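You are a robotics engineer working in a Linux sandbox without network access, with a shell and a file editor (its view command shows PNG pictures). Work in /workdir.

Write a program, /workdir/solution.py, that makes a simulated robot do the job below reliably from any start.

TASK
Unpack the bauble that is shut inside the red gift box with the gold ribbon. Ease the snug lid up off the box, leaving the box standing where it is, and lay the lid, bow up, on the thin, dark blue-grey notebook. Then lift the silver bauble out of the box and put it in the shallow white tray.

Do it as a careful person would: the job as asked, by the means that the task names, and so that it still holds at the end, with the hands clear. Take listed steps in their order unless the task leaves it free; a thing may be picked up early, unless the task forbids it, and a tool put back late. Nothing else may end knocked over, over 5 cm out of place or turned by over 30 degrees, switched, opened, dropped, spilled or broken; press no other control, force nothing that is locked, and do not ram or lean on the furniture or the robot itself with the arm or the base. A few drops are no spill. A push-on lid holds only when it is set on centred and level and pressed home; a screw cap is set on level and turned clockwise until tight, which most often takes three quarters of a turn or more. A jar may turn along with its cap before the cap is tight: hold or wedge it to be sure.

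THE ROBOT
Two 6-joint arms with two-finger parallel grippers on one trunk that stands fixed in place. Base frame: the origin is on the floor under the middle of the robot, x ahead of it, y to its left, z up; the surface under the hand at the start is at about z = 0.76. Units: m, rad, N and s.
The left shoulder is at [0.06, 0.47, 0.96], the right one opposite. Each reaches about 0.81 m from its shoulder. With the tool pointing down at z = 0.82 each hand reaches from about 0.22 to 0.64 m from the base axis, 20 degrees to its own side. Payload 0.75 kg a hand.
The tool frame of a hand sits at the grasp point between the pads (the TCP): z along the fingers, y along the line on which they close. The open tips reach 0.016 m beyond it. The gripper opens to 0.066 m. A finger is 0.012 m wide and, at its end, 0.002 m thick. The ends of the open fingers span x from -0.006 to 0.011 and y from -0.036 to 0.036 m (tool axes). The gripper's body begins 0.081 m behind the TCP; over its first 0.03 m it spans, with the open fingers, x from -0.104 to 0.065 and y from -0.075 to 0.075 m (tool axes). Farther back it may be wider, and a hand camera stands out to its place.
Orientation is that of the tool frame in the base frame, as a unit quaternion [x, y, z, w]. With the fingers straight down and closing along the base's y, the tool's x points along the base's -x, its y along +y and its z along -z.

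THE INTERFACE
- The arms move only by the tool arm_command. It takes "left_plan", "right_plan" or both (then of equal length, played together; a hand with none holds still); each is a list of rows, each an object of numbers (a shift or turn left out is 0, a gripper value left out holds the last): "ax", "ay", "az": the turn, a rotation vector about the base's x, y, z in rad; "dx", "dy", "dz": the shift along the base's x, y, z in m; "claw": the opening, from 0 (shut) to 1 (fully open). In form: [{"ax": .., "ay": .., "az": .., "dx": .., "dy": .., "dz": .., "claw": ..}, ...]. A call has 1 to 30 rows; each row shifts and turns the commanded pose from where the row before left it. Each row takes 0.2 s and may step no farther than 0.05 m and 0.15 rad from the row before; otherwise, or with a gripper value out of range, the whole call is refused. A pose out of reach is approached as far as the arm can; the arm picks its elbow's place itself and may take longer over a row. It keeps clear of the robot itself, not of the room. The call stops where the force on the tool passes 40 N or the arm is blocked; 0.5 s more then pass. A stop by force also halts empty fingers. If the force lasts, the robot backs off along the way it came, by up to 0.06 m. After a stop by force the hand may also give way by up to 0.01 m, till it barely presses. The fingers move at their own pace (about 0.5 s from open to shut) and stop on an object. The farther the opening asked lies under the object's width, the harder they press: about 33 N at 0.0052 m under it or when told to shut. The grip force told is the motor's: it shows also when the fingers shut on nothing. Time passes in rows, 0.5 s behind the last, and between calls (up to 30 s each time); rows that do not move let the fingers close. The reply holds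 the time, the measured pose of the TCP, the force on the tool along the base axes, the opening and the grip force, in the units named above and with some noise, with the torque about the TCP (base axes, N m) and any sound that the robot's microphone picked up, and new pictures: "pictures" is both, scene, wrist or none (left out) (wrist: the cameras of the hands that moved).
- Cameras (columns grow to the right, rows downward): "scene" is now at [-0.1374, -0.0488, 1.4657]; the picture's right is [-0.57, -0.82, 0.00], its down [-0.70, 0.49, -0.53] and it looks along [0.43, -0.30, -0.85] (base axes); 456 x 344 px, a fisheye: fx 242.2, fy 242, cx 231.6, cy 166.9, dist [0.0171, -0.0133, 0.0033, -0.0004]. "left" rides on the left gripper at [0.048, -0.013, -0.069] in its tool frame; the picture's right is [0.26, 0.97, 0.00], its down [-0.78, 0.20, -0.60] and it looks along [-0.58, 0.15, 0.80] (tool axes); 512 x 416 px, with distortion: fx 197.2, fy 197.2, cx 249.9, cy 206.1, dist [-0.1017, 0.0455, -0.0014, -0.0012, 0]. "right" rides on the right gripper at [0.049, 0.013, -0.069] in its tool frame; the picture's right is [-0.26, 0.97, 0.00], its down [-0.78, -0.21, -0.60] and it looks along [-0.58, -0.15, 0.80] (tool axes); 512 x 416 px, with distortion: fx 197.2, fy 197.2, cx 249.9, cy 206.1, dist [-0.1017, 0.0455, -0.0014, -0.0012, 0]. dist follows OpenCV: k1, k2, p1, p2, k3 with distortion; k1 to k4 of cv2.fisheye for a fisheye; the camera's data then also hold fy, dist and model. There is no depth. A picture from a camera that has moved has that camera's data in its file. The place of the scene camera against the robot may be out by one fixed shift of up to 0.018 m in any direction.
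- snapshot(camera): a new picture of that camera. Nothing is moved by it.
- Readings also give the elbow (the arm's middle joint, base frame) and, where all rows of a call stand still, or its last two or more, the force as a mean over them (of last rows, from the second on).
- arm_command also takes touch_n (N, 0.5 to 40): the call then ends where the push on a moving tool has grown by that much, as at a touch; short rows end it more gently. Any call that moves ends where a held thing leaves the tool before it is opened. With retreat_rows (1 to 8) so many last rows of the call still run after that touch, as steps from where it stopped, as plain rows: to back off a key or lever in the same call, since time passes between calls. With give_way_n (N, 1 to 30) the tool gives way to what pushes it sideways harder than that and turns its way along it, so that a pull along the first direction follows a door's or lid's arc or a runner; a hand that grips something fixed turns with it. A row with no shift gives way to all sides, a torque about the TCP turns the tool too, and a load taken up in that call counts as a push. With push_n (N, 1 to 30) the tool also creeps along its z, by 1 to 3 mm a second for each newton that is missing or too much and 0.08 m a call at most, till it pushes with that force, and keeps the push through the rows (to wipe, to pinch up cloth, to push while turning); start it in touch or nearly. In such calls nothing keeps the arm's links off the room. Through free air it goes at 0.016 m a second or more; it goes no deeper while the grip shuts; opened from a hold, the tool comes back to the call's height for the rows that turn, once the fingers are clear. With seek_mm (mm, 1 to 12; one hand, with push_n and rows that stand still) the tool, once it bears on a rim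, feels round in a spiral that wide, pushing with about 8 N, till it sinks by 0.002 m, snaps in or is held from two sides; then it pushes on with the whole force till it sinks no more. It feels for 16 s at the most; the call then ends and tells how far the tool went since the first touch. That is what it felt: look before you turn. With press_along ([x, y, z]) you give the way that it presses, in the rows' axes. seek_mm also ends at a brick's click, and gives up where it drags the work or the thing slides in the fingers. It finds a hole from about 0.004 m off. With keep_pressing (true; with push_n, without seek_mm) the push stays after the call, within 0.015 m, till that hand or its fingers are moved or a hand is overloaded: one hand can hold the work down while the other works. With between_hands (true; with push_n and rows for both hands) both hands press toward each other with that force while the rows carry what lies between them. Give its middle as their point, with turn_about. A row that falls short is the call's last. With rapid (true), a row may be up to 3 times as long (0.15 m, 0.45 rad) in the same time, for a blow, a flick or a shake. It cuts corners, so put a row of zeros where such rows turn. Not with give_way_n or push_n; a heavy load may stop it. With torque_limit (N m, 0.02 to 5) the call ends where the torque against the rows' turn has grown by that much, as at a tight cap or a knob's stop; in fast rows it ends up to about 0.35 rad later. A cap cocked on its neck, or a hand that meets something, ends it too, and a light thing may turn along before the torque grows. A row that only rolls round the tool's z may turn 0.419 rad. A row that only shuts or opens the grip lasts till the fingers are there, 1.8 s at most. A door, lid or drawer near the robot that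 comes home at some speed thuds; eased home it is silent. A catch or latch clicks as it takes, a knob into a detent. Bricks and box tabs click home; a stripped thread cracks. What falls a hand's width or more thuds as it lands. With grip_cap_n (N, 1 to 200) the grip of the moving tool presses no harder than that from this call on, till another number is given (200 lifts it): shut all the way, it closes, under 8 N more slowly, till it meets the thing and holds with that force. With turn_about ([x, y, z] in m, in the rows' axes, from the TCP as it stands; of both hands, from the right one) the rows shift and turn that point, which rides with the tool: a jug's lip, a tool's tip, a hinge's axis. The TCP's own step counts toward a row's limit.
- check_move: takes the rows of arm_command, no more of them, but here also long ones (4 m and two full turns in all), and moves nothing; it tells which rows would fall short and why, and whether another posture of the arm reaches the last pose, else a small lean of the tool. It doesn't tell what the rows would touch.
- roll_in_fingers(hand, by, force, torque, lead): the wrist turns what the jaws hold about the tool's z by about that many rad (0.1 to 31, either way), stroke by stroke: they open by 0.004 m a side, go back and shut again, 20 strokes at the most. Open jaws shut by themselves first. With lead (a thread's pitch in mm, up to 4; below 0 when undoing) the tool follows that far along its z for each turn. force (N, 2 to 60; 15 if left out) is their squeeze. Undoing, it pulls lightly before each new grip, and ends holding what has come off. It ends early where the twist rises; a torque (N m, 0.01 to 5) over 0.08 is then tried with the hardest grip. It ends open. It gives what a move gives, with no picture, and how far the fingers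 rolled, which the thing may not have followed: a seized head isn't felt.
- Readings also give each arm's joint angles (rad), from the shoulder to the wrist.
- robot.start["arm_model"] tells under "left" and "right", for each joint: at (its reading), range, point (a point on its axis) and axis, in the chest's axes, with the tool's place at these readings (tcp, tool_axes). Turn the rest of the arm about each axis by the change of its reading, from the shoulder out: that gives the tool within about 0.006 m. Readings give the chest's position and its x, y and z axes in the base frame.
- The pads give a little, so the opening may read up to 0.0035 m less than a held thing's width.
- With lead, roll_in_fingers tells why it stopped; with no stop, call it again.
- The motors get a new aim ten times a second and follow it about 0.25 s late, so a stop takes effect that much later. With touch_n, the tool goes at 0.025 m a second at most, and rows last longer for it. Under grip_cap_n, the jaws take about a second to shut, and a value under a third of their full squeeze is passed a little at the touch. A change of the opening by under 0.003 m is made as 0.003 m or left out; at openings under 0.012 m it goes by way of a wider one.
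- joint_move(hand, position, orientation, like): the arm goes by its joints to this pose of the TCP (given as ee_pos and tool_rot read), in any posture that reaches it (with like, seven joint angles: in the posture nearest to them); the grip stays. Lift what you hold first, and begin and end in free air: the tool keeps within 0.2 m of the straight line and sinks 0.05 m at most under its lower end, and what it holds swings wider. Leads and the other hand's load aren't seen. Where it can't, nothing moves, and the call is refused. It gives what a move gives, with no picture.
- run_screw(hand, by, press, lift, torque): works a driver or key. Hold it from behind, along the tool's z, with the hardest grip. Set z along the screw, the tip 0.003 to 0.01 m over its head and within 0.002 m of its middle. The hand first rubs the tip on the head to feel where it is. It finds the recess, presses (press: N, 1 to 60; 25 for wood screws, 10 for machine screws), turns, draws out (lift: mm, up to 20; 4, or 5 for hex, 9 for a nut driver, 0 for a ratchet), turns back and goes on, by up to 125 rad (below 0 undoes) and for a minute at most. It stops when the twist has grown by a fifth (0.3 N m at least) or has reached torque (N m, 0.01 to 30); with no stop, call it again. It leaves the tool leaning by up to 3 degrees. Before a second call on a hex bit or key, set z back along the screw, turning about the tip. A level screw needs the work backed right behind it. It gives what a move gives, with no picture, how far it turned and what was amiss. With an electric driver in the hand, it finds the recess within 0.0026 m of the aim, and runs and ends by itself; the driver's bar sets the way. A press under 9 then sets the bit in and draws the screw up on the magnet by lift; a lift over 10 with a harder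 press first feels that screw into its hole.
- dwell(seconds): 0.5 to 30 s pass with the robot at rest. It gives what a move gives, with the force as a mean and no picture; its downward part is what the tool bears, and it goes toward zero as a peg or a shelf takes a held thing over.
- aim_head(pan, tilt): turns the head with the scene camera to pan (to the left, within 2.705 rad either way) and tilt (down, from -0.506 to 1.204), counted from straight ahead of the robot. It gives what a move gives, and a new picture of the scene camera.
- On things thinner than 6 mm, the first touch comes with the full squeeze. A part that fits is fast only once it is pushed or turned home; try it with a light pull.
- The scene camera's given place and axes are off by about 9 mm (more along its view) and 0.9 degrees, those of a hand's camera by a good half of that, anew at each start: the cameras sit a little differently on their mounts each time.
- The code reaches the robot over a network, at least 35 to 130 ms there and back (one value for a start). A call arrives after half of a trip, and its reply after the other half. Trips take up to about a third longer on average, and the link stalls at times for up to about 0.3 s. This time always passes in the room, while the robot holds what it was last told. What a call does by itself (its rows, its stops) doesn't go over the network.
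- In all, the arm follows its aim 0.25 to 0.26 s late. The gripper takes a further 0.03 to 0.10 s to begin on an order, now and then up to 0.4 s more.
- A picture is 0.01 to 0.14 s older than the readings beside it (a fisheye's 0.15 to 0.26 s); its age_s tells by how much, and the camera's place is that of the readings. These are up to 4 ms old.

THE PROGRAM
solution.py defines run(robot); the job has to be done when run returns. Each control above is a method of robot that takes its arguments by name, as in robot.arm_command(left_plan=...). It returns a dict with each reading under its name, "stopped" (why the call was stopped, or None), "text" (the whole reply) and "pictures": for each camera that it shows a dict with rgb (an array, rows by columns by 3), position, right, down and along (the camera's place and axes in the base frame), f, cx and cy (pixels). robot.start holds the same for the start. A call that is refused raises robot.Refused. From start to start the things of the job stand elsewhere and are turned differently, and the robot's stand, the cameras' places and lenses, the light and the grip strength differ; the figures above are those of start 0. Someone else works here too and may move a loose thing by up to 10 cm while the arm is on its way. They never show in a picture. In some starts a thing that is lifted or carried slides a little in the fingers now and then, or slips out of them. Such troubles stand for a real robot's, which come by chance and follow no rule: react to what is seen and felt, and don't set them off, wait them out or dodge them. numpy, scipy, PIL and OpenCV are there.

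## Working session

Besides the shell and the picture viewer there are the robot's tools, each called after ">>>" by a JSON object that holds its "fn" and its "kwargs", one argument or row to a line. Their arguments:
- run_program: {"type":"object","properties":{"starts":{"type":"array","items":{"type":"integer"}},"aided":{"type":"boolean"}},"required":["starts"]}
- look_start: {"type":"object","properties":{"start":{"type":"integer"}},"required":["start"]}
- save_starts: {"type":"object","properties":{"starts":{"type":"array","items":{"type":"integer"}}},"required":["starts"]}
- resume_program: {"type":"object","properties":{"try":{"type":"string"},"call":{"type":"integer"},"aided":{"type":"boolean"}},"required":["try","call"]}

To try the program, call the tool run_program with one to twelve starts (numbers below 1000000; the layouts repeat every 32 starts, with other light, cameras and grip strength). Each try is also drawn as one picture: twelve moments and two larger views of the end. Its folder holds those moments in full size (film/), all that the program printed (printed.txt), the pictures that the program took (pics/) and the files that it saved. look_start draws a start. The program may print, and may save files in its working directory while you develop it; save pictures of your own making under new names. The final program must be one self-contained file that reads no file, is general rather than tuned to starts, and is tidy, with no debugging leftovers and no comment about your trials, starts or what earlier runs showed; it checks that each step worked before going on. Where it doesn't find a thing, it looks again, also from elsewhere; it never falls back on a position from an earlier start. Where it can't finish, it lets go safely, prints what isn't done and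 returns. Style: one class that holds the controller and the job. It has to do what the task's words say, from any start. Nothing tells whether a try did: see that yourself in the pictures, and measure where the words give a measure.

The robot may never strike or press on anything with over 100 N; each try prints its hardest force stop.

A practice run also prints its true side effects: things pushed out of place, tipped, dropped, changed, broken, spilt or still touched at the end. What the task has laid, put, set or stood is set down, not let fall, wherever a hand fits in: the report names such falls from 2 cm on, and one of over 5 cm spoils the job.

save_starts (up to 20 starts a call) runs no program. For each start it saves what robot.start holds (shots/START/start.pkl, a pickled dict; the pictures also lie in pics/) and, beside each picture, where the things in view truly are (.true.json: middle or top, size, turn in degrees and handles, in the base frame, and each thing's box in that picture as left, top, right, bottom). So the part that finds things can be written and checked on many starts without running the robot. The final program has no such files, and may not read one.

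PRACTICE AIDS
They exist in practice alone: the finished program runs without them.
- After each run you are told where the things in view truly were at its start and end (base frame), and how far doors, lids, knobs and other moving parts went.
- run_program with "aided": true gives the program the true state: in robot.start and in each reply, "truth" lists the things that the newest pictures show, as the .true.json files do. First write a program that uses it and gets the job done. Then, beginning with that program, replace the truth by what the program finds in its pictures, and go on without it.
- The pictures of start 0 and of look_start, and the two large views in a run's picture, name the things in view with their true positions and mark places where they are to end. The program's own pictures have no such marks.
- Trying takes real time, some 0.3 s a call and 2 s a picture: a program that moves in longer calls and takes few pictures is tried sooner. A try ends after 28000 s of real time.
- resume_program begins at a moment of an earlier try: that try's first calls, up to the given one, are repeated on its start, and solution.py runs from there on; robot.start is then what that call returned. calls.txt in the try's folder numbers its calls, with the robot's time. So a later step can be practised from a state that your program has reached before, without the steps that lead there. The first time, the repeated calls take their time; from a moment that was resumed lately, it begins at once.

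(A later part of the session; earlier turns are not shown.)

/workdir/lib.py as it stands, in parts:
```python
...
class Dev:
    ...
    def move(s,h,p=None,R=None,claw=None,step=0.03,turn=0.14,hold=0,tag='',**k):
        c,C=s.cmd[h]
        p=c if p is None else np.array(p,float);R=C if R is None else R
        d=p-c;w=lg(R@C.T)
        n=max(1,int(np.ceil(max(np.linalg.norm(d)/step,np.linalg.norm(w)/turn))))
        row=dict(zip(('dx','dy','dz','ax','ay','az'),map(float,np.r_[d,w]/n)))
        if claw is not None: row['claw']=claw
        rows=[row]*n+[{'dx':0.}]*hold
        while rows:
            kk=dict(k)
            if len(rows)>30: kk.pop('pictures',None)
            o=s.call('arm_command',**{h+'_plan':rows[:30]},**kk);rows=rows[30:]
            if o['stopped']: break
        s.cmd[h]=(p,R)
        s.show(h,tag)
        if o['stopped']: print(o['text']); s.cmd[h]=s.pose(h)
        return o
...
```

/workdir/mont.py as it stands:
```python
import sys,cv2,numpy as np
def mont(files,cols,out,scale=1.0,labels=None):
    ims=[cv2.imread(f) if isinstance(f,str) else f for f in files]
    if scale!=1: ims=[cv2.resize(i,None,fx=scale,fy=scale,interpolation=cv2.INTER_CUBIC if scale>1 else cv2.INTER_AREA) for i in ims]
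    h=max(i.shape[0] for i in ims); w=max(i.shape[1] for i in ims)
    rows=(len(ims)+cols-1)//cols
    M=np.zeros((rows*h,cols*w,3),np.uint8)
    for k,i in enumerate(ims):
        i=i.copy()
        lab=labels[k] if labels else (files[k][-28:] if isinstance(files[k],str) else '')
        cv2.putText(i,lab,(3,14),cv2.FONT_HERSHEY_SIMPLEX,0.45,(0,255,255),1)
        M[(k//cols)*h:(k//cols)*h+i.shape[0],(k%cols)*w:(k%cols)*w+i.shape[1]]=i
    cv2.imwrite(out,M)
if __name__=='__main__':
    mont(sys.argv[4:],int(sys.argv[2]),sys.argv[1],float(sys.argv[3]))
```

>>> {"fn": "run_program", "kwargs": {
  "starts": [32,34,37,41,48,52],
  "aided": true
}}

```text
start 32: the program ran to its end; ended at 85 s after 45 calls; force stops 0; side effects: none; picture: runs/009_start32/film.png
truly, at the start (base frame, m): box lid middle [0.335, -0.17, 0.857], turned -90.0 degrees; notebook middle [0.326, 0.091, 0.766], turned 173.0 degrees; weighing tray top [0.334, -0.524, 0.764], turned 62.0 degrees; weighing tray middle [0.334, -0.524, 0.77], turned 62.0 degrees; wooden oval middle [0.475, -0.41, 0.761], turned -80.0 degrees; wooden oval middle [0.53, -0.405, 0.761], turned -40.0 degrees; gift box middle [0.335, -0.17, 0.808], turned -90.0 degrees; wooden umbrella middle [0.516, -0.541, 0.761], turned -82.0 degrees; art brush middle [0.61, 0.545, 0.765], turned 2.0 degrees; wooden umbrella middle [0.557, 0.677, 0.761], turned -96.0 degrees; wooden raindrop middle [0.635, -0.45, 0.761], turned -50.0 degrees; wooden raindrop middle [0.645, -0.52, 0.761], turned -15.0 degrees; wooden raindrop middle [0.64, -0.59, 0.761], turned 10.0 degrees
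truly, at the end (base frame, m): box lid middle [0.318, 0.093, 0.798], turned -103.0 degrees; notebook middle [0.326, 0.091, 0.766], turned 173.0 degrees; bauble middle [0.337, -0.525, 0.794], turned -144.0 degrees; weighing tray top [0.334, -0.524, 0.764], turned 62.0 degrees; weighing tray middle [0.334, -0.524, 0.77], turned 62.0 degrees; wooden umbrella middle [0.516, -0.541, 0.761], turned -82.0 degrees; wooden oval middle [0.475, -0.41, 0.761], turned -80.0 degrees; sanding block middle [0.505, -0.78, 0.775], turned -20.0 degrees; wooden raindrop middle [0.645, -0.52, 0.761], turned -15.0 degrees; wooden raindrop middle [0.635, -0.45, 0.761], turned -50.0 degrees; wooden raindrop middle [0.64, -0.59, 0.761], turned 10.0 degrees; gift box middle [0.335, -0.172, 0.808], turned -97.0 degrees; art brush middle [0.61, 0.545, 0.765], turned 2.0 degrees; wooden raindrop middle [0.655, -0.68, 0.761], turned -28.0 degrees
. ] rerr=[ 0.1 -0.8  0.2] F=[3.7, 0.5, 6.9] T=[0.1, 0.28, -0.09] w=0.0586 g=13.0 stop=None
    lid [0.318, 0.093, 0.798] -103.0 0   book [0.326, 0.091, 0.766] 173.0 0   uble [0.34, -0.522, 0.839] -144.0 8   tray [0.334, -0.524, 0.77] 62.0 0    box [0.335, -0.172, 0.808] -97.0 0
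 39  t=75.0 right p=[ 0.3337 -0.5247  0.812 ] err=[2.1 1.7 5. ] rerr=[ 0.1 -0.8  0.3] F=[4.6, 0.5, 7.3] T=[0.01, 0.29, -0.01] w=0.0586 g=12.8 stop=None
 40 down t=76.2 right p=[ 0.334  -0.5256  0.8062] err=[2.4 0.8 4.2] rerr=[ 0.1 -1.   0.3] F=[4.1, -0.2, 7.9] T=[0.05, 0.33, 0.05] w=0.0586 g=12.7 stop=None
    lid [0.318, 0.093, 0.798] -103.0 0   book [0.326, 0.091, 0.766] 173.0 0   uble [0.334, -0.525, 0.799] -144.0 8   tray [0.334, -0.524, 0.77] 62.0 0    box [0.335, -0.172, 0.808] -97.0 0
 41 down t=77.5 right p=[ 0.334  -0.5257  0.8015] err=[2.4 0.7 4.5] rerr=[ 0.1 -0.8  0.2] F=[4.8, 0.6, 8.0] T=[0.02, 0.37, 0.07] w=0.0586 g=13.0 stop=None
    lid [0.318, 0.093, 0.798] -103.0 0   book [0.326, 0.091, 0.766] 173.0 0   uble [0.334, -0.525, 0.794] -144.0 8   tray [0.334, -0.524, 0.77] 62.0 0    box [0.335, -0.172, 0.808] -97.0 0
 42 down t=78.7 right p=[ 0.3365 -0.5264  0.8002] err=[4.9 0.  8.2] rerr=[-0.  -1.6  0.3] F=[0.1, 0.5, 18.4] T=[0.04, 0.4, 0.0] w=0.0586 g=12.7 stop=None
    lid [0.318, 0.093, 0.798] -103.0 0   book [0.326, 0.091, 0.766] 173.0 0   uble [0.336, -0.525, 0.794] -144.0 4   tray [0.334, -0.524, 0.77] 62.0 0    box [0.335, -0.172, 0.808] -97.0 0
 43  t=80.2 right p=[ 0.3338 -0.5264  0.7958] err=[2.2 0.  3.8] rerr=[ 0.  -0.7 -0.3] F=[3.3, -1.0, 6.3] T=[0.12, 0.18, -0.05] w=0.0661 g=0.1 stop=None
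    lid [0.318, 0.093, 0.798] -103.0 0   book [0.326, 0.091, 0.766] 173.0 0   uble [0.337, -0.525, 0.794] -144.0 4   tray [0.334, -0.524, 0.77] 62.0 0    box [0.335, -0.172, 0.808] -97.0 0
 44  t=83.8 right p=[ 0.3271 -0.5244  0.904 ] err=[-4.5  2.  -8. ] rerr=[ 0.5  1.5 -0.4] F=[-1.0, -1.0, -11.2] T=[0.01, -0.32, -0.04] w=0.0661 g=0.0 stop=None
    lid [0.318, 0.093, 0.798] -103.0 0   book [0.326, 0.091, 0.766] 173.0 0   uble [0.337, -0.525, 0.794] -144.0 4   tray [0.334, -0.524, 0.77] 62.0 0    box [0.335, -0.172, 0.808] -97.0 0
 45  t=85.3 right p=[ 0.3312 -0.5248  1.0211] err=[ -0.4   1.6 -10.9] rerr=[ 0.5  1.4 -0.3] F=[1.1, 0.7, -9.6] T=[0.05, -0.25, -0.02] w=0.0661 g=0.1 stop=None
    lid [0.318, 0.093, 0.798] -103.0 0   book [0.326, 0.091, 0.766] 173.0 0   uble [0.337, -0.525, 0.794] -144.0 4   tray [0.334, -0.524, 0.77] 62.0 0    box [0.335, -0.172, 0.808] -97.0 0

start 34: the program ran to its end; ended at 87 s after 46 calls; force stops 0; side effects: none; picture: runs/009_start34/film.png
truly, at the start (base frame, m): box lid middle [0.41, -0.07, 0.857], turned -90.0 degrees; notebook middle [0.321, 0.17, 0.766], turned 118.0 degrees; weighing tray top [0.345, -0.394, 0.764], turned 180.0 degrees; gift box middle [0.41, -0.07, 0.808], turned -90.0 degrees; weighing tray middle [0.345, -0.394, 0.77], turned 180.0 degrees; wooden oval middle [0.55, -0.31, 0.761], turned -80.0 degrees
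truly, at the end (base frame, m): box lid middle [0.295, 0.16, 0.798], turned -68.0 degrees; notebook middle [0.321, 0.17, 0.766], turned 118.0 degrees; bauble middle [0.346, -0.394, 0.794], turned -118.0 degrees; weighing tray top [0.345, -0.394, 0.764], turned 180.0 degrees; weighing tray middle [0.345, -0.394, 0.77], turned 180.0 degrees; wooden oval middle [0.55, -0.31, 0.761], turned -80.0 degrees; wooden umbrella middle [0.591, -0.441, 0.761], turned -82.0 degrees; wooden oval middle [0.605, -0.305, 0.761], turned -40.0 degrees; gift box middle [0.408, -0.071, 0.808], turned -96.0 degrees; sanding block middle [0.58, -0.68, 0.775], turned -20.0 degrees; wooden raindrop middle [0.71, -0.35, 0.761], turned -50.0 degrees
0.2 -0.4 10.5] rerr=[ 1.2 -0.5  0.1] F=[2.1, 2.5, 6.7] T=[-0.17, 0.31, 0.09] w=0.0585 g=12.6 stop=None
    lid [0.295, 0.16, 0.798] -68.0 0   book [0.321, 0.17, 0.766] 118.0 0   uble [0.345, -0.395, 0.845] -118.0 4   tray [0.345, -0.394, 0.77] 180.0 0    box [0.408, -0.071, 0.808] -96.0 0
 40  t=76.5 right p=[ 0.3446 -0.3956  0.8115] err=[-0.2 -2.  10. ] rerr=[ 1.2 -0.5  0.1] F=[4.8, 0.5, 7.8] T=[-0.07, 0.33, 0.01] w=0.0585 g=13.2 stop=None
 41 down t=77.7 right p=[ 0.3448 -0.3943  0.8055] err=[ 0.  -0.7  9. ] rerr=[ 1.2 -0.5  0.1] F=[2.3, 0.0, 7.2] T=[-0.09, 0.4, 0.04] w=0.0585 g=12.7 stop=None
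    lid [0.295, 0.16, 0.798] -68.0 0   book [0.321, 0.17, 0.766] 118.0 0   uble [0.344, -0.395, 0.8] -118.0 4   tray [0.345, -0.394, 0.77] 180.0 0    box [0.408, -0.071, 0.808] -96.0 0
 42 down t=78.9 right p=[ 0.3441 -0.3945  0.8003] err=[-0.7 -0.9  8.8] rerr=[ 1.2 -0.5  0.1] F=[3.8, 0.7, 7.5] T=[-0.09, 0.33, 0.03] w=0.0585 g=13.0 stop=None
    lid [0.295, 0.16, 0.798] -68.0 0   book [0.321, 0.17, 0.766] 118.0 0   uble [0.344, -0.395, 0.795] -118.0 4   tray [0.345, -0.394, 0.77] 180.0 0    box [0.408, -0.071, 0.808] -96.0 0
 43 down t=80.1 right p=[ 0.3463 -0.3937  0.7992] err=[ 1.5 -0.1 12.7] rerr=[ 1.4 -1.   0.1] F=[1.4, -0.4, 15.4] T=[-0.1, 0.4, 0.01] w=0.0585 g=12.8 stop=None
    lid [0.295, 0.16, 0.798] -68.0 0   book [0.321, 0.17, 0.766] 118.0 0   uble [0.346, -0.394, 0.794] -118.0 0   tray [0.345, -0.394, 0.77] 180.0 0    box [0.408, -0.071, 0.808] -96.0 0
 44  t=82.2 right p=[ 0.3463 -0.393   0.7992] err=[ 1.5  0.6 12.7] rerr=[ 1.3 -1.3  0.1] F=[5.0, 2.6, 0.2] T=[-0.16, 0.33, 0.07] w=0.066 g=0.1 stop=None
    lid [0.295, 0.16, 0.798] -68.0 0   book [0.321, 0.17, 0.766] 118.0 0   uble [0.346, -0.394, 0.794] -118.0 0   tray [0.345, -0.394, 0.77] 180.0 0    box [0.408, -0.071, 0.808] -96.0 0
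 45  t=85.8 right p=[ 0.3386 -0.3952  0.9008] err=[-6.2 -1.6 -5.7] rerr=[0.4 1.7 0.1] F=[-0.7, 1.0, -11.1] T=[0.14, -0.34, -0.05] w=0.066 g=0.0 stop=None
    lid [0.295, 0.16, 0.798] -68.0 0   book [0.321, 0.17, 0.766] 118.0 0   uble [0.346, -0.394, 0.794] -118.0 0   tray [0.345, -0.394, 0.77] 180.0 0    box [0.408, -0.071, 0.808] -96.0 0
 46  t=87.3 right p=[ 0.3425 -0.395   1.0193] err=[-2.3 -1.4 -7.2] rerr=[0.4 1.7 0.1] F=[0.6, 0.4, -9.0] T=[0.13, -0.25, -0.01] w=0.066 g=0.1 stop=None
    lid [0.295, 0.16, 0.798] -68.0 0   book [0.321, 0.17, 0.766] 118.0 0   uble [0.346, -0.394, 0.794] -118.0 0   tray [0.345, -0.394, 0.77] 180.0 0    box [0.408, -0.071, 0.808] -96.0 0

start 37: the program ran to its end; ended at 86 s after 48 calls; force stops 0; side effects: none; picture: runs/009_start37/film.png
truly, at the start (base frame, m): box lid middle [0.48, -0.008, 0.857], turned -90.0 degrees; notebook middle [0.382, 0.199, 0.766], turned 77.0 degrees; weighing tray top [0.398, -0.229, 0.764], turned 76.0 degrees; weighing tray middle [0.398, -0.229, 0.77], turned 76.0 degrees; gift box middle [0.48, -0.008, 0.808], turned -90.0 degrees; wooden oval middle [0.62, -0.248, 0.761], turned -80.0 degrees; wooden oval middle [0.675, -0.243, 0.761], turned -40.0 degrees
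truly, at the end (base frame, m): box lid middle [0.38, 0.197, 0.798], turned -108.0 degrees; notebook middle [0.382, 0.199, 0.766], turned 77.0 degrees; bauble middle [0.388, -0.236, 0.794], turned -109.0 degrees; weighing tray top [0.393, -0.233, 0.764], turned 76.0 degrees; weighing tray middle [0.393, -0.233, 0.77], turned 76.0 degrees; gift box middle [0.456, -0.01, 0.808], turned -91.0 degrees; wooden oval middle [0.62, -0.248, 0.761], turned -80.0 degrees; wooden oval middle [0.675, -0.243, 0.761], turned -40.0 degrees; wooden umbrella middle [0.661, -0.38, 0.761], turned -82.0 degrees
0.77] 76.0 0    box [0.456, -0.01, 0.808] -91.0 0
 42 down t=76.5 right p=[ 0.3979 -0.2295  0.7963] err=[-0.5784  1.0933  8.7446] rerr=[0.9 0.4 0.1] F=[3.2, 1.7, 5.9] T=[-0.17, 0.36, -0.09] w=0.054 g=13.1 stop=None
    lid [0.38, 0.197, 0.798] -108.0 0   book [0.382, 0.199, 0.766] 77.0 0   uble [0.392, -0.232, 0.806] -109.0 2   tray [0.398, -0.229, 0.77] 76.0 0    box [0.456, -0.01, 0.808] -91.0 0
 43 down t=77.6 right p=[ 0.3977 -0.2296  0.7907] err=[-0.7784  0.9933  8.1446] rerr=[0.9 0.5 0.1] F=[2.1, 0.8, 5.2] T=[-0.22, 0.38, -0.02] w=0.054 g=12.9 stop=None
    lid [0.38, 0.197, 0.798] -108.0 0   book [0.382, 0.199, 0.766] 77.0 0   uble [0.391, -0.232, 0.8] -108.0 2   tray [0.398, -0.229, 0.77] 76.0 0    box [0.456, -0.01, 0.808] -91.0 0
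 44 down t=78.8 right p=[ 0.3977 -0.2294  0.7851] err=[-0.7784  1.1933  7.5446] rerr=[0.9 0.4 0.1] F=[1.5, 0.1, 4.9] T=[-0.16, 0.34, -0.03] w=0.054 g=13.0 stop=None
    lid [0.38, 0.197, 0.798] -108.0 0   book [0.382, 0.199, 0.766] 77.0 0   uble [0.391, -0.231, 0.795] -108.0 2   tray [0.398, -0.229, 0.77] 76.0 0    box [0.456, -0.01, 0.808] -91.0 0
 45 down t=80.0 right p=[ 0.3988 -0.2288  0.7841] err=[ 0.3216  1.7933 11.5446] rerr=[1.1 0.1 0.1] F=[0.4, 1.4, 11.2] T=[-0.23, 0.39, -0.02] w=0.054 g=12.5 stop=None
    lid [0.38, 0.197, 0.798] -108.0 0   book [0.382, 0.199, 0.766] 77.0 0   uble [0.392, -0.23, 0.794] -109.0 1   tray [0.398, -0.229, 0.77] 76.0 0    box [0.456, -0.01, 0.808] -91.0 0
 46  t=81.3 right p=[ 0.399  -0.2292  0.783 ] err=[ 0.5216  1.3933 10.4446] rerr=[1.  0.1 0.1] F=[1.2, 0.0, 10.3] T=[-0.12, 0.47, 0.06] w=0.0656 g=0.1 stop=None
    lid [0.38, 0.197, 0.798] -108.0 0   book [0.382, 0.199, 0.766] 77.0 0   uble [0.392, -0.23, 0.794] -109.0 0   tray [0.398, -0.229, 0.77] 76.0 0    box [0.456, -0.01, 0.808] -91.0 0
 47  t=84.9 right p=[ 0.3943 -0.2334  0.8834] err=[-4.1784 -2.8067 -9.1554] rerr=[-0.4  2.2 -0. ] F=[-1.0, -0.5, -9.1] T=[0.17, -0.3, 0.03] w=0.066 g=0.0 stop=None
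    lid [0.38, 0.197, 0.798] -108.0 0   book [0.382, 0.199, 0.766] 77.0 0   uble [0.388, -0.236, 0.794] -109.0 4   tray [0.393, -0.233, 0.77] 76.0 0    box [0.456, -0.01, 0.808] -91.0 0
 48  t=86.3 right p=[ 0.3991 -0.2308  1.0022] err=[  0.6216  -0.2067 -10.3554] rerr=[-0.5  2.1 -0.2] F=[-0.3, 0.0, -8.3] T=[0.1, -0.3, -0.02] w=0.066 g=0.0 stop=None
    lid [0.38, 0.197, 0.798] -108.0 0   book [0.382, 0.199, 0.766] 77.0 0   uble [0.388, -0.236, 0.794] -109.0 4   tray [0.393, -0.233, 0.77] 76.0 0    box [0.456, -0.01, 0.808] -91.0 0

start 41: the program ran to its end; ended at 93 s after 51 calls; force stops 0; side effects: none; picture: runs/009_start41/film.png
truly, at the start (base frame, m): box lid middle [0.351, -0.17, 0.857], turned -90.0 degrees; notebook middle [0.324, 0.16, 0.766], turned -81.0 degrees; weighing tray top [0.308, -0.393, 0.764], turned 87.0 degrees; gift box middle [0.351, -0.17, 0.808], turned -90.0 degrees; weighing tray middle [0.308, -0.393, 0.77], turned 87.0 degrees; wooden oval middle [0.491, -0.41, 0.761], turned -80.0 degrees; wooden oval middle [0.546, -0.405, 0.761], turned -40.0 degrees; wooden umbrella middle [0.532, -0.541, 0.761], turned -82.0 degrees; wooden raindrop middle [0.651, -0.45, 0.761], turned -50.0 degrees; wooden raindrop middle [0.661, -0.52, 0.761], turned -15.0 degrees; wooden raindrop middle [0.656, -0.59, 0.761], turned 10.0 degrees
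truly, at the end (base frame, m): box lid middle [0.311, 0.161, 0.798], turned -86.0 degrees; notebook middle [0.324, 0.16, 0.766], turned -81.0 degrees; bauble middle [0.313, -0.397, 0.794], turned -116.0 degrees; weighing tray top [0.308, -0.4, 0.764], turned 87.0 degrees; weighing tray middle [0.308, -0.4, 0.77], turned 87.0 degrees; wooden oval middle [0.491, -0.41, 0.761], turned -80.0 degrees; gift box middle [0.349, -0.172, 0.808], turned -93.0 degrees; wooden oval middle [0.546, -0.405, 0.761], turned -40.0 degrees; wooden umbrella middle [0.532, -0.541, 0.761], turned -82.0 degrees; wooden raindrop middle [0.651, -0.45, 0.761], turned -50.0 degrees; wooden raindrop middle [0.661, -0.52, 0.761], turned -15.0 degrees; art brush middle [0.61, 0.545, 0.765], turned 2.0 degrees
94, 0.794] -116.0 4   tray [0.308, -0.393, 0.77] 87.0 0    box [0.349, -0.172, 0.808] -93.0 0
 45 down t=81.3 right p=[ 0.3114 -0.3919  0.7886] err=[2.9 1.8 8.4] rerr=[ 0.5 -1.4  0.1] F=[3.0, 0.8, 13.2] T=[-0.17, 0.3, 0.04] w=0.0556 g=12.8 stop=None
    lid [0.311, 0.161, 0.798] -86.0 0   book [0.324, 0.16, 0.766] -81.0 0   uble [0.315, -0.393, 0.794] -116.0 4   tray [0.308, -0.393, 0.77] 87.0 0    box [0.349, -0.172, 0.808] -93.0 0
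 46 down t=82.7 right p=[ 0.3121 -0.3913  0.7842] err=[3.6 2.4 9. ] rerr=[ 0.7 -1.4  0.3] F=[1.9, 2.4, 12.2] T=[-0.05, -0.06, 0.06] w=0.0545 g=12.4 stop=None
    lid [0.311, 0.161, 0.798] -86.0 0   book [0.324, 0.16, 0.766] -81.0 0   uble [0.316, -0.393, 0.794] -116.0 5   tray [0.308, -0.393, 0.77] 87.0 0    box [0.349, -0.172, 0.808] -93.0 0
 47 down t=84.3 right p=[ 0.3117 -0.3922  0.7796] err=[3.2 1.5 9.4] rerr=[ 0.6 -1.3  0. ] F=[1.7, 1.3, 20.7] T=[-0.52, 0.37, 0.0] w=0.0535 g=12.2 stop=None
    lid [0.311, 0.161, 0.798] -86.0 0   book [0.324, 0.16, 0.766] -81.0 0   uble [0.315, -0.394, 0.794] -116.0 5   tray [0.308, -0.393, 0.77] 87.0 0    box [0.349, -0.172, 0.808] -93.0 0
 48 down t=85.5 right p=[ 0.3122 -0.3922  0.7792] err=[ 3.7  1.5 14. ] rerr=[ 0.7 -1.6 -0.1] F=[-2.5, -0.1, 39.8] T=[-1.0, 0.55, -0.14] w=0.0535 g=12.7 stop=None
    lid [0.311, 0.161, 0.798] -86.0 0   book [0.324, 0.16, 0.766] -81.0 0   uble [0.315, -0.394, 0.794] -116.0 5   tray [0.308, -0.393, 0.77] 87.0 0    box [0.349, -0.172, 0.808] -93.0 0
 49  t=88.1 right p=[ 0.3119 -0.3922  0.7801] err=[ 3.4  1.5 14.9] rerr=[ 0.4 -1.5 -0.1] F=[-3.7, -1.9, -0.9] T=[0.13, -0.3, -0.08] w=0.0659 g=0.1 stop=None
    lid [0.311, 0.161, 0.798] -86.0 0   book [0.324, 0.16, 0.766] -81.0 0   uble [0.316, -0.396, 0.794] -116.0 4   tray [0.311, -0.399, 0.77] 87.0 0    box [0.349, -0.172, 0.808] -93.0 0
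 50  t=91.7 right p=[ 0.302  -0.3952  0.8811] err=[-6.5 -1.5 -4.1] rerr=[-0.2  1.1  0.1] F=[-1.5, 0.1, -10.8] T=[0.02, -0.3, 0.07] w=0.0659 g=0.0 stop=None
    lid [0.311, 0.161, 0.798] -86.0 0   book [0.324, 0.16, 0.766] -81.0 0   uble [0.313, -0.397, 0.794] -116.0 4   tray [0.308, -0.4, 0.77] 87.0 0    box [0.349, -0.172, 0.808] -93.0 0
 51  t=93.0 right p=[ 0.307  -0.394   0.9983] err=[-1.5 -0.3 -6.9] rerr=[-0.2  1.1  0. ] F=[0.5, -1.1, -9.1] T=[0.02, -0.22, 0.05] w=0.0659 g=0.1 stop=None
    lid [0.311, 0.161, 0.798] -86.0 0   book [0.324, 0.16, 0.766] -81.0 0   uble [0.313, -0.397, 0.794] -116.0 4   tray [0.308, -0.4, 0.77] 87.0 0    box [0.349, -0.172, 0.808] -93.0 0

start 48: the program ran to its end; ended at 96 s after 52 calls; force stops 1, the hardest at 40 N; side effects: bauble is still touched; picture: runs/009_start48/film.png
truly, at the start (base frame, m): box lid middle [0.43, -0.145, 0.857], turned -90.0 degrees; notebook middle [0.377, 0.156, 0.766], turned 75.0 degrees; weighing tray top [0.358, -0.44, 0.764], turned -176.0 degrees; gift box middle [0.43, -0.145, 0.808], turned -90.0 degrees; weighing tray middle [0.358, -0.44, 0.77], turned -176.0 degrees; wooden oval middle [0.57, -0.385, 0.761], turned -80.0 degrees
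truly, at the end (base frame, m): box lid middle [0.377, 0.156, 0.798], turned -108.0 degrees; notebook middle [0.377, 0.156, 0.766], turned 75.0 degrees; bauble middle [0.364, -0.441, 1.016], turned -127.0 degrees; weighing tray top [0.359, -0.44, 0.764], turned -176.0 degrees; weighing tray middle [0.359, -0.44, 0.77], turned -176.0 degrees; wooden umbrella middle [0.611, -0.516, 0.761], turned -82.0 degrees; gift box middle [0.424, -0.142, 0.808], turned -91.0 degrees; wooden raindrop middle [0.73, -0.425, 0.761], turned -50.0 degrees; wooden raindrop middle [0.74, -0.495, 0.761], turned -15.0 degrees
op=None
    lid [0.377, 0.156, 0.798] -108.0 0   book [0.377, 0.156, 0.766] 75.0 0   uble [0.359, -0.44, 0.794] -127.0 2   tray [0.358, -0.44, 0.77] -176.0 0    box [0.424, -0.142, 0.808] -91.0 0
 50  t=90.6 right p=[ 0.3632 -0.4405  0.7802] err=[ 5.4  0.8 14.3] rerr=[ 0.7 -2.3 -0.2] F=[5.4, 0.8, 3.0] T=[-0.03, 0.41, -0.03] w=0.065 g=0.0 stop=stopped in row 1 (right hand): the force on the tool passed its limit at 40 N (the readings are from after the stop); the commanded pose is now the measured one
t: 90.6
left_ee_pos: [0.3321, 0.4193, 1.0674]
left_tool_rot: [-0.536, 0.698, -0.29, -0.375]
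left_contact_force: [2.6, 1.2, 1.2]
left_mean force: [2.79, 1.45, -1.37]
left_torque: [-0.07, 0.2, -0.19]
left_gripper_width: 0.066
left_grasp_force: 0.2
left_joint angles: [-0.337, -0.047, 0.0, 1.904, 0.808, 1.868, 0.976]
left_elbow: [0.1028, 0.485, 1.2619]
right_ee_pos: [0.3632, -0.4405, 0.7802]
right_tool_rot: [-0.05, 0.998, 0.003, 0.03]
right_contact_force: [5.4, 0.8, 3.0]
right_mean force: [-4.15, 0.14, 34.35]
right_torque: [-0.03, 0.41, -0.03]
right_gripper_width: 0.065
right_grasp_force: 0.0
right_joint angles: [0.094, 0.26, 0.0, 2.327, 0.007, 0.494, -0.012]
right_elbow: [0.194, -0.457, 1.235]
right joints allow a turn about the tool's z of: [2.967, -2.967]
chest position: [-0.0002, 0.0002, 0.9599]
chest axes: [[1.0, 0.0, 0.0001], [0.0, 1.0, -0.0001], [-0.0001, 0.0001, 1.0]]
head pan, tilt: [0.002, 0.901]
stops so far: 1, the hardest at 40 N
stopped in row 1 (right hand): the force on the tool passed its limit at 40 N (the readings are from after the stop); the commanded pose is now the measured one
    lid [0.377, 0.156, 0.798] -108.0 0   book [0.377, 0.156, 0.766] 75.0 0   uble [0.36, -0.44, 0.794] -127.0 3   tray [0.359, -0.439, 0.77] -176.0 0    box [0.424, -0.142, 0.808] -91.0 0
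 51  t=94.2 right p=[ 0.3609 -0.4416  0.8918] err=[-2.3 -1.1 -8.4] rerr=[-0.2  1.1 -0.1] F=[0.0, 0.3, -10.7] T=[0.04, -0.37, -0.05] w=0.0564 g=0.3 stop=None
    lid [0.377, 0.156, 0.798] -108.0 0   book [0.377, 0.156, 0.766] 75.0 0   uble [0.361, -0.441, 0.897] -127.0 3   tray [0.359, -0.44, 0.77] -176.0 0    box [0.424, -0.142, 0.808] -91.0 0
 52  t=95.7 right p=[ 0.3646 -0.4414  1.0103] err=[ 1.4 -0.9 -9.9] rerr=[-0.2  1.  -0.1] F=[1.5, -0.1, -8.2] T=[0.07, -0.29, -0.05] w=0.0564 g=0.0 stop=None
    lid [0.377, 0.156, 0.798] -108.0 0   book [0.377, 0.156, 0.766] 75.0 0   uble [0.364, -0.441, 1.016] -127.0 4   tray [0.359, -0.44, 0.77] -176.0 0    box [0.424, -0.142, 0.808] -91.0 0

start 52: the program ran to its end; ended at 96 s after 51 calls; force stops 0; side effects: gift box was pushed out of place; gift box was to be left alone; bauble was dragged, not carried; picture: runs/009_start52/film.png
truly, at the start (base frame, m): box lid middle [0.53, -0.024, 0.857], turned -90.0 degrees; notebook middle [0.419, 0.173, 0.766], turned -85.0 degrees; weighing tray top [0.454, -0.264, 0.764], turned -109.0 degrees; weighing tray middle [0.454, -0.264, 0.77], turned -109.0 degrees; gift box middle [0.53, -0.024, 0.808], turned -90.0 degrees; wooden oval middle [0.67, -0.264, 0.761], turned -80.0 degrees
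truly, at the end (base frame, m): box lid middle [0.431, 0.171, 0.798], turned -86.0 degrees; notebook middle [0.419, 0.173, 0.766], turned -85.0 degrees; bauble middle [0.481, -0.107, 0.794], turned -17.0 degrees; weighing tray top [0.461, -0.295, 0.764], turned -109.0 degrees; weighing tray middle [0.461, -0.295, 0.77], turned -109.0 degrees; gift box middle [0.516, -0.077, 0.808], turned -95.0 degrees; wooden oval middle [0.67, -0.264, 0.761], turned -80.0 degrees; wooden oval middle [0.725, -0.259, 0.761], turned -40.0 degrees; wooden umbrella middle [0.711, -0.395, 0.761], turned -82.0 degrees; wooden raindrop middle [0.83, -0.304, 0.761], turned -50.0 degrees
, -0.077, 0.808] -95.0 0
 45 down t=85.4 right p=[ 0.4537 -0.2652  0.79  ] err=[-1.8637  0.3231  5.6801] rerr=[1.  0.2 0.1] F=[0.7, 0.9, 4.2] T=[-0.22, 0.44, -0.01] w=0.0 g=7.5 stop=None
    lid [0.431, 0.171, 0.798] -86.0 0   book [0.419, 0.173, 0.766] -85.0 0   uble [0.481, -0.107, 0.794] -17.0 65   tray [0.454, -0.264, 0.77] -109.0 0    box [0.516, -0.077, 0.808] -95.0 0
 46 down t=86.6 right p=[ 0.4543 -0.2651  0.7849] err=[-1.2637  0.4231  5.5801] rerr=[1.  0.2 0.1] F=[1.4, 1.3, 5.5] T=[-0.18, 0.43, -0.07] w=0.0 g=8.1 stop=None
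    lid [0.431, 0.171, 0.798] -86.0 0   book [0.419, 0.173, 0.766] -85.0 0   uble [0.481, -0.107, 0.794] -17.0 65   tray [0.454, -0.264, 0.77] -109.0 0    box [0.516, -0.077, 0.808] -95.0 0
 47 down t=87.8 right p=[ 0.4539 -0.2652  0.7799] err=[-1.6637  0.3231  5.5801] rerr=[1.1 0.1 0.1] F=[3.0, 2.2, 6.2] T=[-0.21, 0.42, -0.03] w=0.0 g=8.7 stop=None
    lid [0.431, 0.171, 0.798] -86.0 0   book [0.419, 0.173, 0.766] -85.0 0   uble [0.481, -0.107, 0.794] -17.0 65   tray [0.454, -0.264, 0.77] -109.0 0    box [0.516, -0.077, 0.808] -95.0 0
 48 down t=89.1 right p=[ 0.455  -0.2645  0.7789] err=[-0.5637  1.0231  9.5801] rerr=[ 1.3 -0.2  0.1] F=[2.8, 1.4, 13.5] T=[-0.26, 0.57, 0.0] w=0.0 g=8.4 stop=None
    lid [0.431, 0.171, 0.798] -86.0 0   book [0.419, 0.173, 0.766] -85.0 0   uble [0.481, -0.107, 0.794] -17.0 65   tray [0.455, -0.263, 0.77] -109.0 0    box [0.516, -0.077, 0.808] -95.0 0
 49  t=90.9 right p=[ 0.4543 -0.2606  0.7805] err=[-1.2637  4.9231 11.1801] rerr=[ 1.5 -0.3  0.2] F=[-0.4, 3.6, 15.1] T=[-0.77, 0.4, -0.13] w=0.065 g=0.2 stop=None
    lid [0.431, 0.171, 0.798] -86.0 0   book [0.419, 0.173, 0.766] -85.0 0   uble [0.481, -0.107, 0.794] -17.0 65   tray [0.467, -0.289, 0.77] -109.0 0    box [0.516, -0.077, 0.808] -95.0 0
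 50  t=94.6 right p=[ 0.4491 -0.2669  0.8745] err=[ -6.4637  -1.3769 -14.8199] rerr=[0.2 2.3 0.3] F=[-2.2, 0.3, -8.8] T=[0.29, -0.35, 0.01] w=0.0659 g=0.0 stop=None
    lid [0.431, 0.171, 0.798] -86.0 0   book [0.419, 0.173, 0.766] -85.0 0   uble [0.481, -0.107, 0.794] -17.0 65   tray [0.461, -0.295, 0.77] -109.0 0    box [0.516, -0.077, 0.808] -95.0 0
 51  t=96.0 right p=[ 0.454  -0.2643  0.9942] err=[ -1.5637   1.2231 -15.1199] rerr=[0.2 2.2 0.3] F=[-0.6, -0.3, -8.3] T=[0.23, -0.31, 0.01] w=0.0659 g=0.0 stop=None
    lid [0.431, 0.171, 0.798] -86.0 0   book [0.419, 0.173, 0.766] -85.0 0   uble [0.481, -0.107, 0.794] -17.0 65   tray [0.461, -0.295, 0.77] -109.0 0    box [0.516, -0.077, 0.808] -95.0 0
```

```bash
cd /workdir; cat > sl.py <<'E'
import sys,pickle,numpy as np
from lib import *
L=pickle.load(open(f'runs/{sys.argv[1]}/log.pkl','rb'));a,b=int(sys.argv[2]),int(sys.argv[3]);h=sys.argv[4];names=sys.argv[5:]
for i in range(a,min(b+1,len(L))):
    n,k,o=L[i]
    s=f'{i} {n[:4]}'
    if h+'_ee_pos' in o:
        R=Rot.from_quat(o[h+'_tool_rot']).as_matrix()
        s+=f" t{o['t']:.0f} p{(np.array(o[h+'_ee_pos'])*1000).round().astype(int)} Fz{o[h+'_contact_force'][2]} w{o[h+'_gripper_width']*1000:.1f} g{o[h+'_grasp_force']:.0f}"
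    for t in o.get('truth',[]):
        if 'centre' in t and any(t['name'].endswith(x) for x in names): s+=f" |{t['name'][-3:]} {[round(v*1000) for v in t['centre']]} {t['yaw']:.0f} {t['tilt']}"
    if o.get('pictures'): s+=' pic'
    if o['stopped']: s+=' STOP'
    print(s.replace(', ',' '))
E
python3 sl.py 009_start34 5 24 left lid; python3 sl.py 009_start37 28 38 right uble box;  python3 sl.py 009_start41 29 43 right uble box; grep tilt runs/009*/printed.txt
```

```text
5 arm_ t11 p[410 -66 948] Fz-4.1 w66.0 g0 |lid [410 -70 857] -90 0 pic
6 arm_ t12 p[411 -68 925] Fz6.6 w66.0 g0 |lid [410 -70 857] -90 0 pic
7 arm_ t14 p[409 -66 900] Fz6.5 w46.0 g0 |lid [410 -70 857] -90 0
8 arm_ t15 p[410 -65 887] Fz3.6 w46.0 g0 |lid [410 -70 857] -90 0 pic
9 arm_ t16 p[411 -65 881] Fz4.6 w46.0 g0 |lid [410 -70 857] -90 0
10 arm_ t17 p[411 -66 881] Fz6.1 w15.2 g33 |lid [409 -71 857] -95 1 pic
11 arm_ t19 p[410 -65 884] Fz-2.5 w15.2 g33 |lid [409 -70 860] -95 1
12 arm_ t21 p[410 -65 887] Fz-2.6 w15.2 g33 |lid [408 -69 863] -95 1
13 arm_ t23 p[409 -66 895] Fz-5.2 w15.2 g33 |lid [407 -70 871] -95 1
14 arm_ t24 p[409 -66 904] Fz-5.7 w15.2 g33 |lid [408 -71 881] -95 1
15 arm_ t26 p[409 -66 911] Fz-5.1 w15.2 g33 |lid [408 -70 887] -95 2
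16 arm_ t28 p[409 -66 919] Fz-3.9 w15.2 g33 |lid [408 -71 895] -95 2
17 arm_ t30 p[410 -67 933] Fz-6.5 w15.2 g33 |lid [409 -71 909] -95 2
18 arm_ t31 p[410 -67 933] Fz-5.8 w15.2 g33 |lid [409 -71 909] -95 2 pic
19 arm_ t34 p[324 166 946] Fz-2.4 w15.2 g33 |lid [322 164 922] -96 1 pic
20 arm_ t36 p[318 176 863] Fz5.6 w15.2 g33 |lid [317 170 842] -69 3 pic
21 arm_ t38 p[319 173 830] Fz4.6 w15.2 g33 |lid [317 166 808] -69 3
22 arm_ t39 p[319 172 825] Fz3.9 w15.2 g33 |lid [317 166 804] -69 3
23 arm_ t40 p[320 172 821] Fz5.1 w15.2 g33 |lid [317 165 800] -69 1
24 arm_ t42 p[320 171 819] Fz8.0 w15.2 g33 |lid [318 164 798] -69 0
28 arm_ t50 p[435 -49 962] Fz-5.7 w66.0 g0 |ble [478 -7 794] -93 2 |box [477 -7 808] -93 0 pic
29 arm_ t53 p[461 -20 911] Fz-5.8 w66.0 g0 |ble [478 -7 794] -93 2 |box [477 -7 808] -93 0 pic
30 arm_ t54 p[465 -15 887] Fz4.2 w66.0 g0 |ble [478 -7 794] -93 2 |box [477 -7 808] -93 0 pic
31 arm_ t56 p[470 -14 853] Fz4.5 w66.0 g0 |ble [478 -7 794] -93 2 |box [477 -7 808] -93 0 pic
32 arm_ t58 p[473 -14 832] Fz2.9 w66.0 g0 |ble [475 -6 795] -93 1 |box [475 -6 810] -93 1 pic
33 arm_ t59 p[473 -11 812] Fz2.1 w66.0 g0 |ble [467 -14 794] -104 13 |box [464 -5 808] -92 0
34 arm_ t60 p[467 -14 794] Fz1.6 w65.6 g0 |ble [463 -16 796] -104 10 |box [458 -8 810] -92 1 pic
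35 arm_ t62 p[466 -14 794] Fz2.2 w55.6 g13 |ble [459 -15 796] -104 11 |box [458 -8 810] -92 2 pic
36 arm_ t67 p[449 -29 916] Fz-9.1 w55.6 g12 |ble [443 -30 918] -105 9 |box [456 -10 808] -91 0 pic
37 arm_ t69 p[ 398 -225  929] Fz0.3 w54.0 g13 |ble [394 -229 939] -110 2 |box [456 -10 808] -91 0 pic
38 arm_ t71 p[ 398 -230  855] Fz5.0 w54.0 g13 |ble [393 -232 864] -109 2 |box [456 -10 808] -91 0 pic
29 arm_ t51 p[ 324 -190  964] Fz-3.4 w65.9 g0 |ble [349 -166 794] -91 3 |box [348 -167 808] -93 0 pic
30 arm_ t54 p[ 348 -166  914] Fz-0.6 w65.9 g0 |ble [349 -166 794] -91 3 |box [348 -167 808] -93 0 pic
31 arm_ t56 p[ 354 -164  888] Fz5.7 w65.9 g0 |ble [349 -166 794] -91 3 |box [348 -167 808] -93 0 pic
32 arm_ t58 p[ 349 -166  854] Fz4.6 w65.9 g0 |ble [349 -166 794] -91 3 |box [348 -167 808] -93 0 pic
33 arm_ t59 p[ 350 -166  834] Fz5.6 w65.9 g0 |ble [349 -166 794] -91 3 |box [348 -167 808] -93 0 pic
34 arm_ t60 p[ 348 -166  814] Fz5.8 w65.9 g0 |ble [350 -167 794] -91 2 |box [348 -167 808] -93 0
35 arm_ t61 p[ 349 -166  803] Fz6.2 w65.9 g0 |ble [352 -169 794] -91 2 |box [350 -169 809] -92 0 pic
36 arm_ t64 p[ 349 -166  801] Fz7.5 w58.6 g13 |ble [353 -170 794] -91 5 |box [350 -169 808] -93 0 pic
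37 arm_ t68 p[ 347 -170  922] Fz-9.3 w58.6 g13 |ble [350 -172 914] -91 5 |box [349 -172 808] -93 0 pic
38 arm_ t71 p[ 311 -388  926] Fz0.1 w58.6 g13 |ble [314 -389 917] -115 7 |box [349 -172 808] -93 0 pic
39 arm_ t73 p[ 308 -394  846] Fz6.0 w58.6 g13 |ble [311 -395 839] -115 7 |box [349 -172 808] -93 0 pic
40 arm_ t74 p[ 309 -394  812] Fz6.8 w58.6 g13 |ble [312 -395 805] -116 7 |box [349 -172 808] -93 0
41 arm_ t75 p[ 309 -394  807] Fz7.8 w58.6 g13 |ble [312 -395 800] -116 7 |box [349 -172 808] -93 0
42 arm_ t76 p[ 309 -394  802] Fz7.4 w58.6 g13 |ble [312 -395 795] -116 7 |box [349 -172 808] -93 0
43 arm_ t78 p[ 311 -393  800] Fz17.9 w58.6 g13 |ble [314 -395 794] -116 5 |box [349 -172 808] -93 0
runs/009_start32/printed.txt:tilt 40.0
runs/009_start32/printed.txt:tilt 0.0
runs/009_start34/printed.txt:tilt 29.999999999999996
runs/009_start34/printed.txt:tilt 0.0
runs/009_start37/printed.txt:tilt 29.999999999999996
runs/009_start37/printed.txt:tilt 10.0
runs/009_start41/printed.txt:tilt 45.0
runs/009_start41/printed.txt:tilt 0.0
runs/009_start48/printed.txt:tilt 55.0
runs/009_start48/printed.txt:tilt 0.0
runs/009_start48/printed.txt:head pan, tilt: [0.002, 0.901]
runs/009_start52/printed.txt:tilt 50.0
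runs/009_start52/printed.txt:tilt 14.999999999999998
```

```bash
cd /workdir; python3 sl.py 009_start34 24 32 left lid;python3 sl.py 009_start48 30 48 right uble box; python3 - <<'E'
import pickle,cv2
from mont import mont
g=lambda r,i,c:pickle.load(open(f'runs/{r}/log.pkl','rb'))[i][2]['pictures'][c]['rgb'][:,:,::-1].copy()
mont([g('009_start37',31,'right'),g('009_start37',32,'right'),g('009_start37',34,'right'),g('009_start37',36,'right'),g('009_start41',33,'right'),g('009_start41',35,'right'),g('009_start41',37,'right'),g('009_start41',38,'right')],4,'v/a.png',0.9)
E
```

```text
24 arm_ t42 p[320 171 819] Fz8.0 w15.2 g33 |lid [318 164 798] -69 0
25 arm_ t43 p[322 169 819] Fz12.5 w15.5 g33 |lid [319 162 798] -69 0
26 arm_ t44 p[323 170 817] Fz10.2 w39.0 g0 |lid [313 159 798] -69 0 pic
27 arm_ t46 p[315 178 912] Fz-9.4 w66.0 g0 |lid [295 160 798] -68 0 pic
28 arm_ t49 p[ 328  418 1059] Fz-7.2 w66.0 g0 |lid [295 160 798] -68 0 pic
29 arm_ t52 p[ 328  419 1060] Fz-5.2 w66.0 g0 |lid [295 160 798] -68 0 pic
30 arm_ t54 p[ 328  419 1061] Fz-4.3 w66.0 g0 |lid [295 160 798] -68 0 pic
31 arm_ t56 p[ 328  419 1061] Fz-3.9 w66.0 g0 |lid [295 160 798] -68 0 pic
32 arm_ t58 p[ 328  419 1062] Fz-3.2 w66.0 g0 |lid [295 160 798] -68 0 pic
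30 arm_ t56 p[ 405 -164  963] Fz-5.2 w66.0 g0 |ble [428 -141 794] -91 2 |box [429 -140 808] -92 0 pic
31 arm_ t58 p[ 428 -141  914] Fz-1.5 w66.0 g0 |ble [428 -141 794] -91 2 |box [429 -140 808] -92 0 pic
32 arm_ t60 p[ 431 -139  889] Fz6.0 w66.0 g0 |ble [428 -141 794] -91 2 |box [429 -140 808] -92 0 pic
33 arm_ t62 p[ 428 -140  854] Fz5.2 w66.0 g0 |ble [428 -141 794] -91 2 |box [429 -140 808] -92 0 pic
34 arm_ t63 p[ 427 -142  834] Fz6.1 w66.0 g0 |ble [428 -141 794] -91 2 |box [429 -140 808] -92 0 pic
35 arm_ t65 p[ 427 -141  813] Fz5.3 w66.0 g0 |ble [427 -141 794] -91 2 |box [428 -140 808] -91 0
36 arm_ t66 p[ 428 -141  802] Fz6.5 w66.0 g0 |ble [426 -141 794] -90 2 |box [427 -140 808] -91 0 pic
37 arm_ t68 p[ 427 -141  801] Fz4.1 w58.7 g13 |ble [424 -140 794] -90 3 |box [427 -140 808] -91 0 pic
38 arm_ t72 p[ 425 -144  917] Fz-9.2 w58.7 g13 |ble [423 -142 910] -90 4 |box [424 -142 808] -91 0 pic
39 arm_ t76 p[ 360 -435  929] Fz0.3 w58.7 g13 |ble [358 -435 923] -127 8 |box [424 -142 808] -91 0 pic
40 arm_ t78 p[ 360 -440  848] Fz7.5 w58.7 g13 |ble [358 -440 842] -127 9 |box [424 -142 808] -91 0 pic
41 arm_ t80 p[ 357 -441  812] Fz7.0 w58.7 g13 |ble [356 -441 806] -127 9 |box [424 -142 808] -91 0
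42 arm_ t81 p[ 358 -441  806] Fz6.4 w58.7 g12 |ble [356 -441 800] -127 9 |box [424 -142 808] -91 0
43 arm_ t82 p[ 357 -441  802] Fz6.8 w58.7 g12 |ble [355 -441 796] -127 9 |box [424 -142 808] -91 0
44 arm_ t84 p[ 360 -441  800] Fz15.2 w58.7 g12 |ble [358 -440 794] -127 5 |box [424 -142 808] -91 0
45 arm_ t85 p[ 362 -440  796] Fz17.0 w58.7 g13 |ble [360 -440 794] -127 2 |box [424 -142 808] -91 0
46 arm_ t86 p[ 359 -440  789] Fz15.7 w55.4 g12 |ble [356 -440 794] -127 8 |box [424 -142 808] -91 0
47 arm_ t87 p[ 359 -441  784] Fz13.6 w55.1 g11 |ble [356 -440 794] -127 7 |box [424 -142 808] -91 0
48 arm_ t88 p[ 362 -440  780] Fz19.1 w53.8 g10 |ble [359 -440 794] -127 2 |box [424 -142 808] -91 0
```

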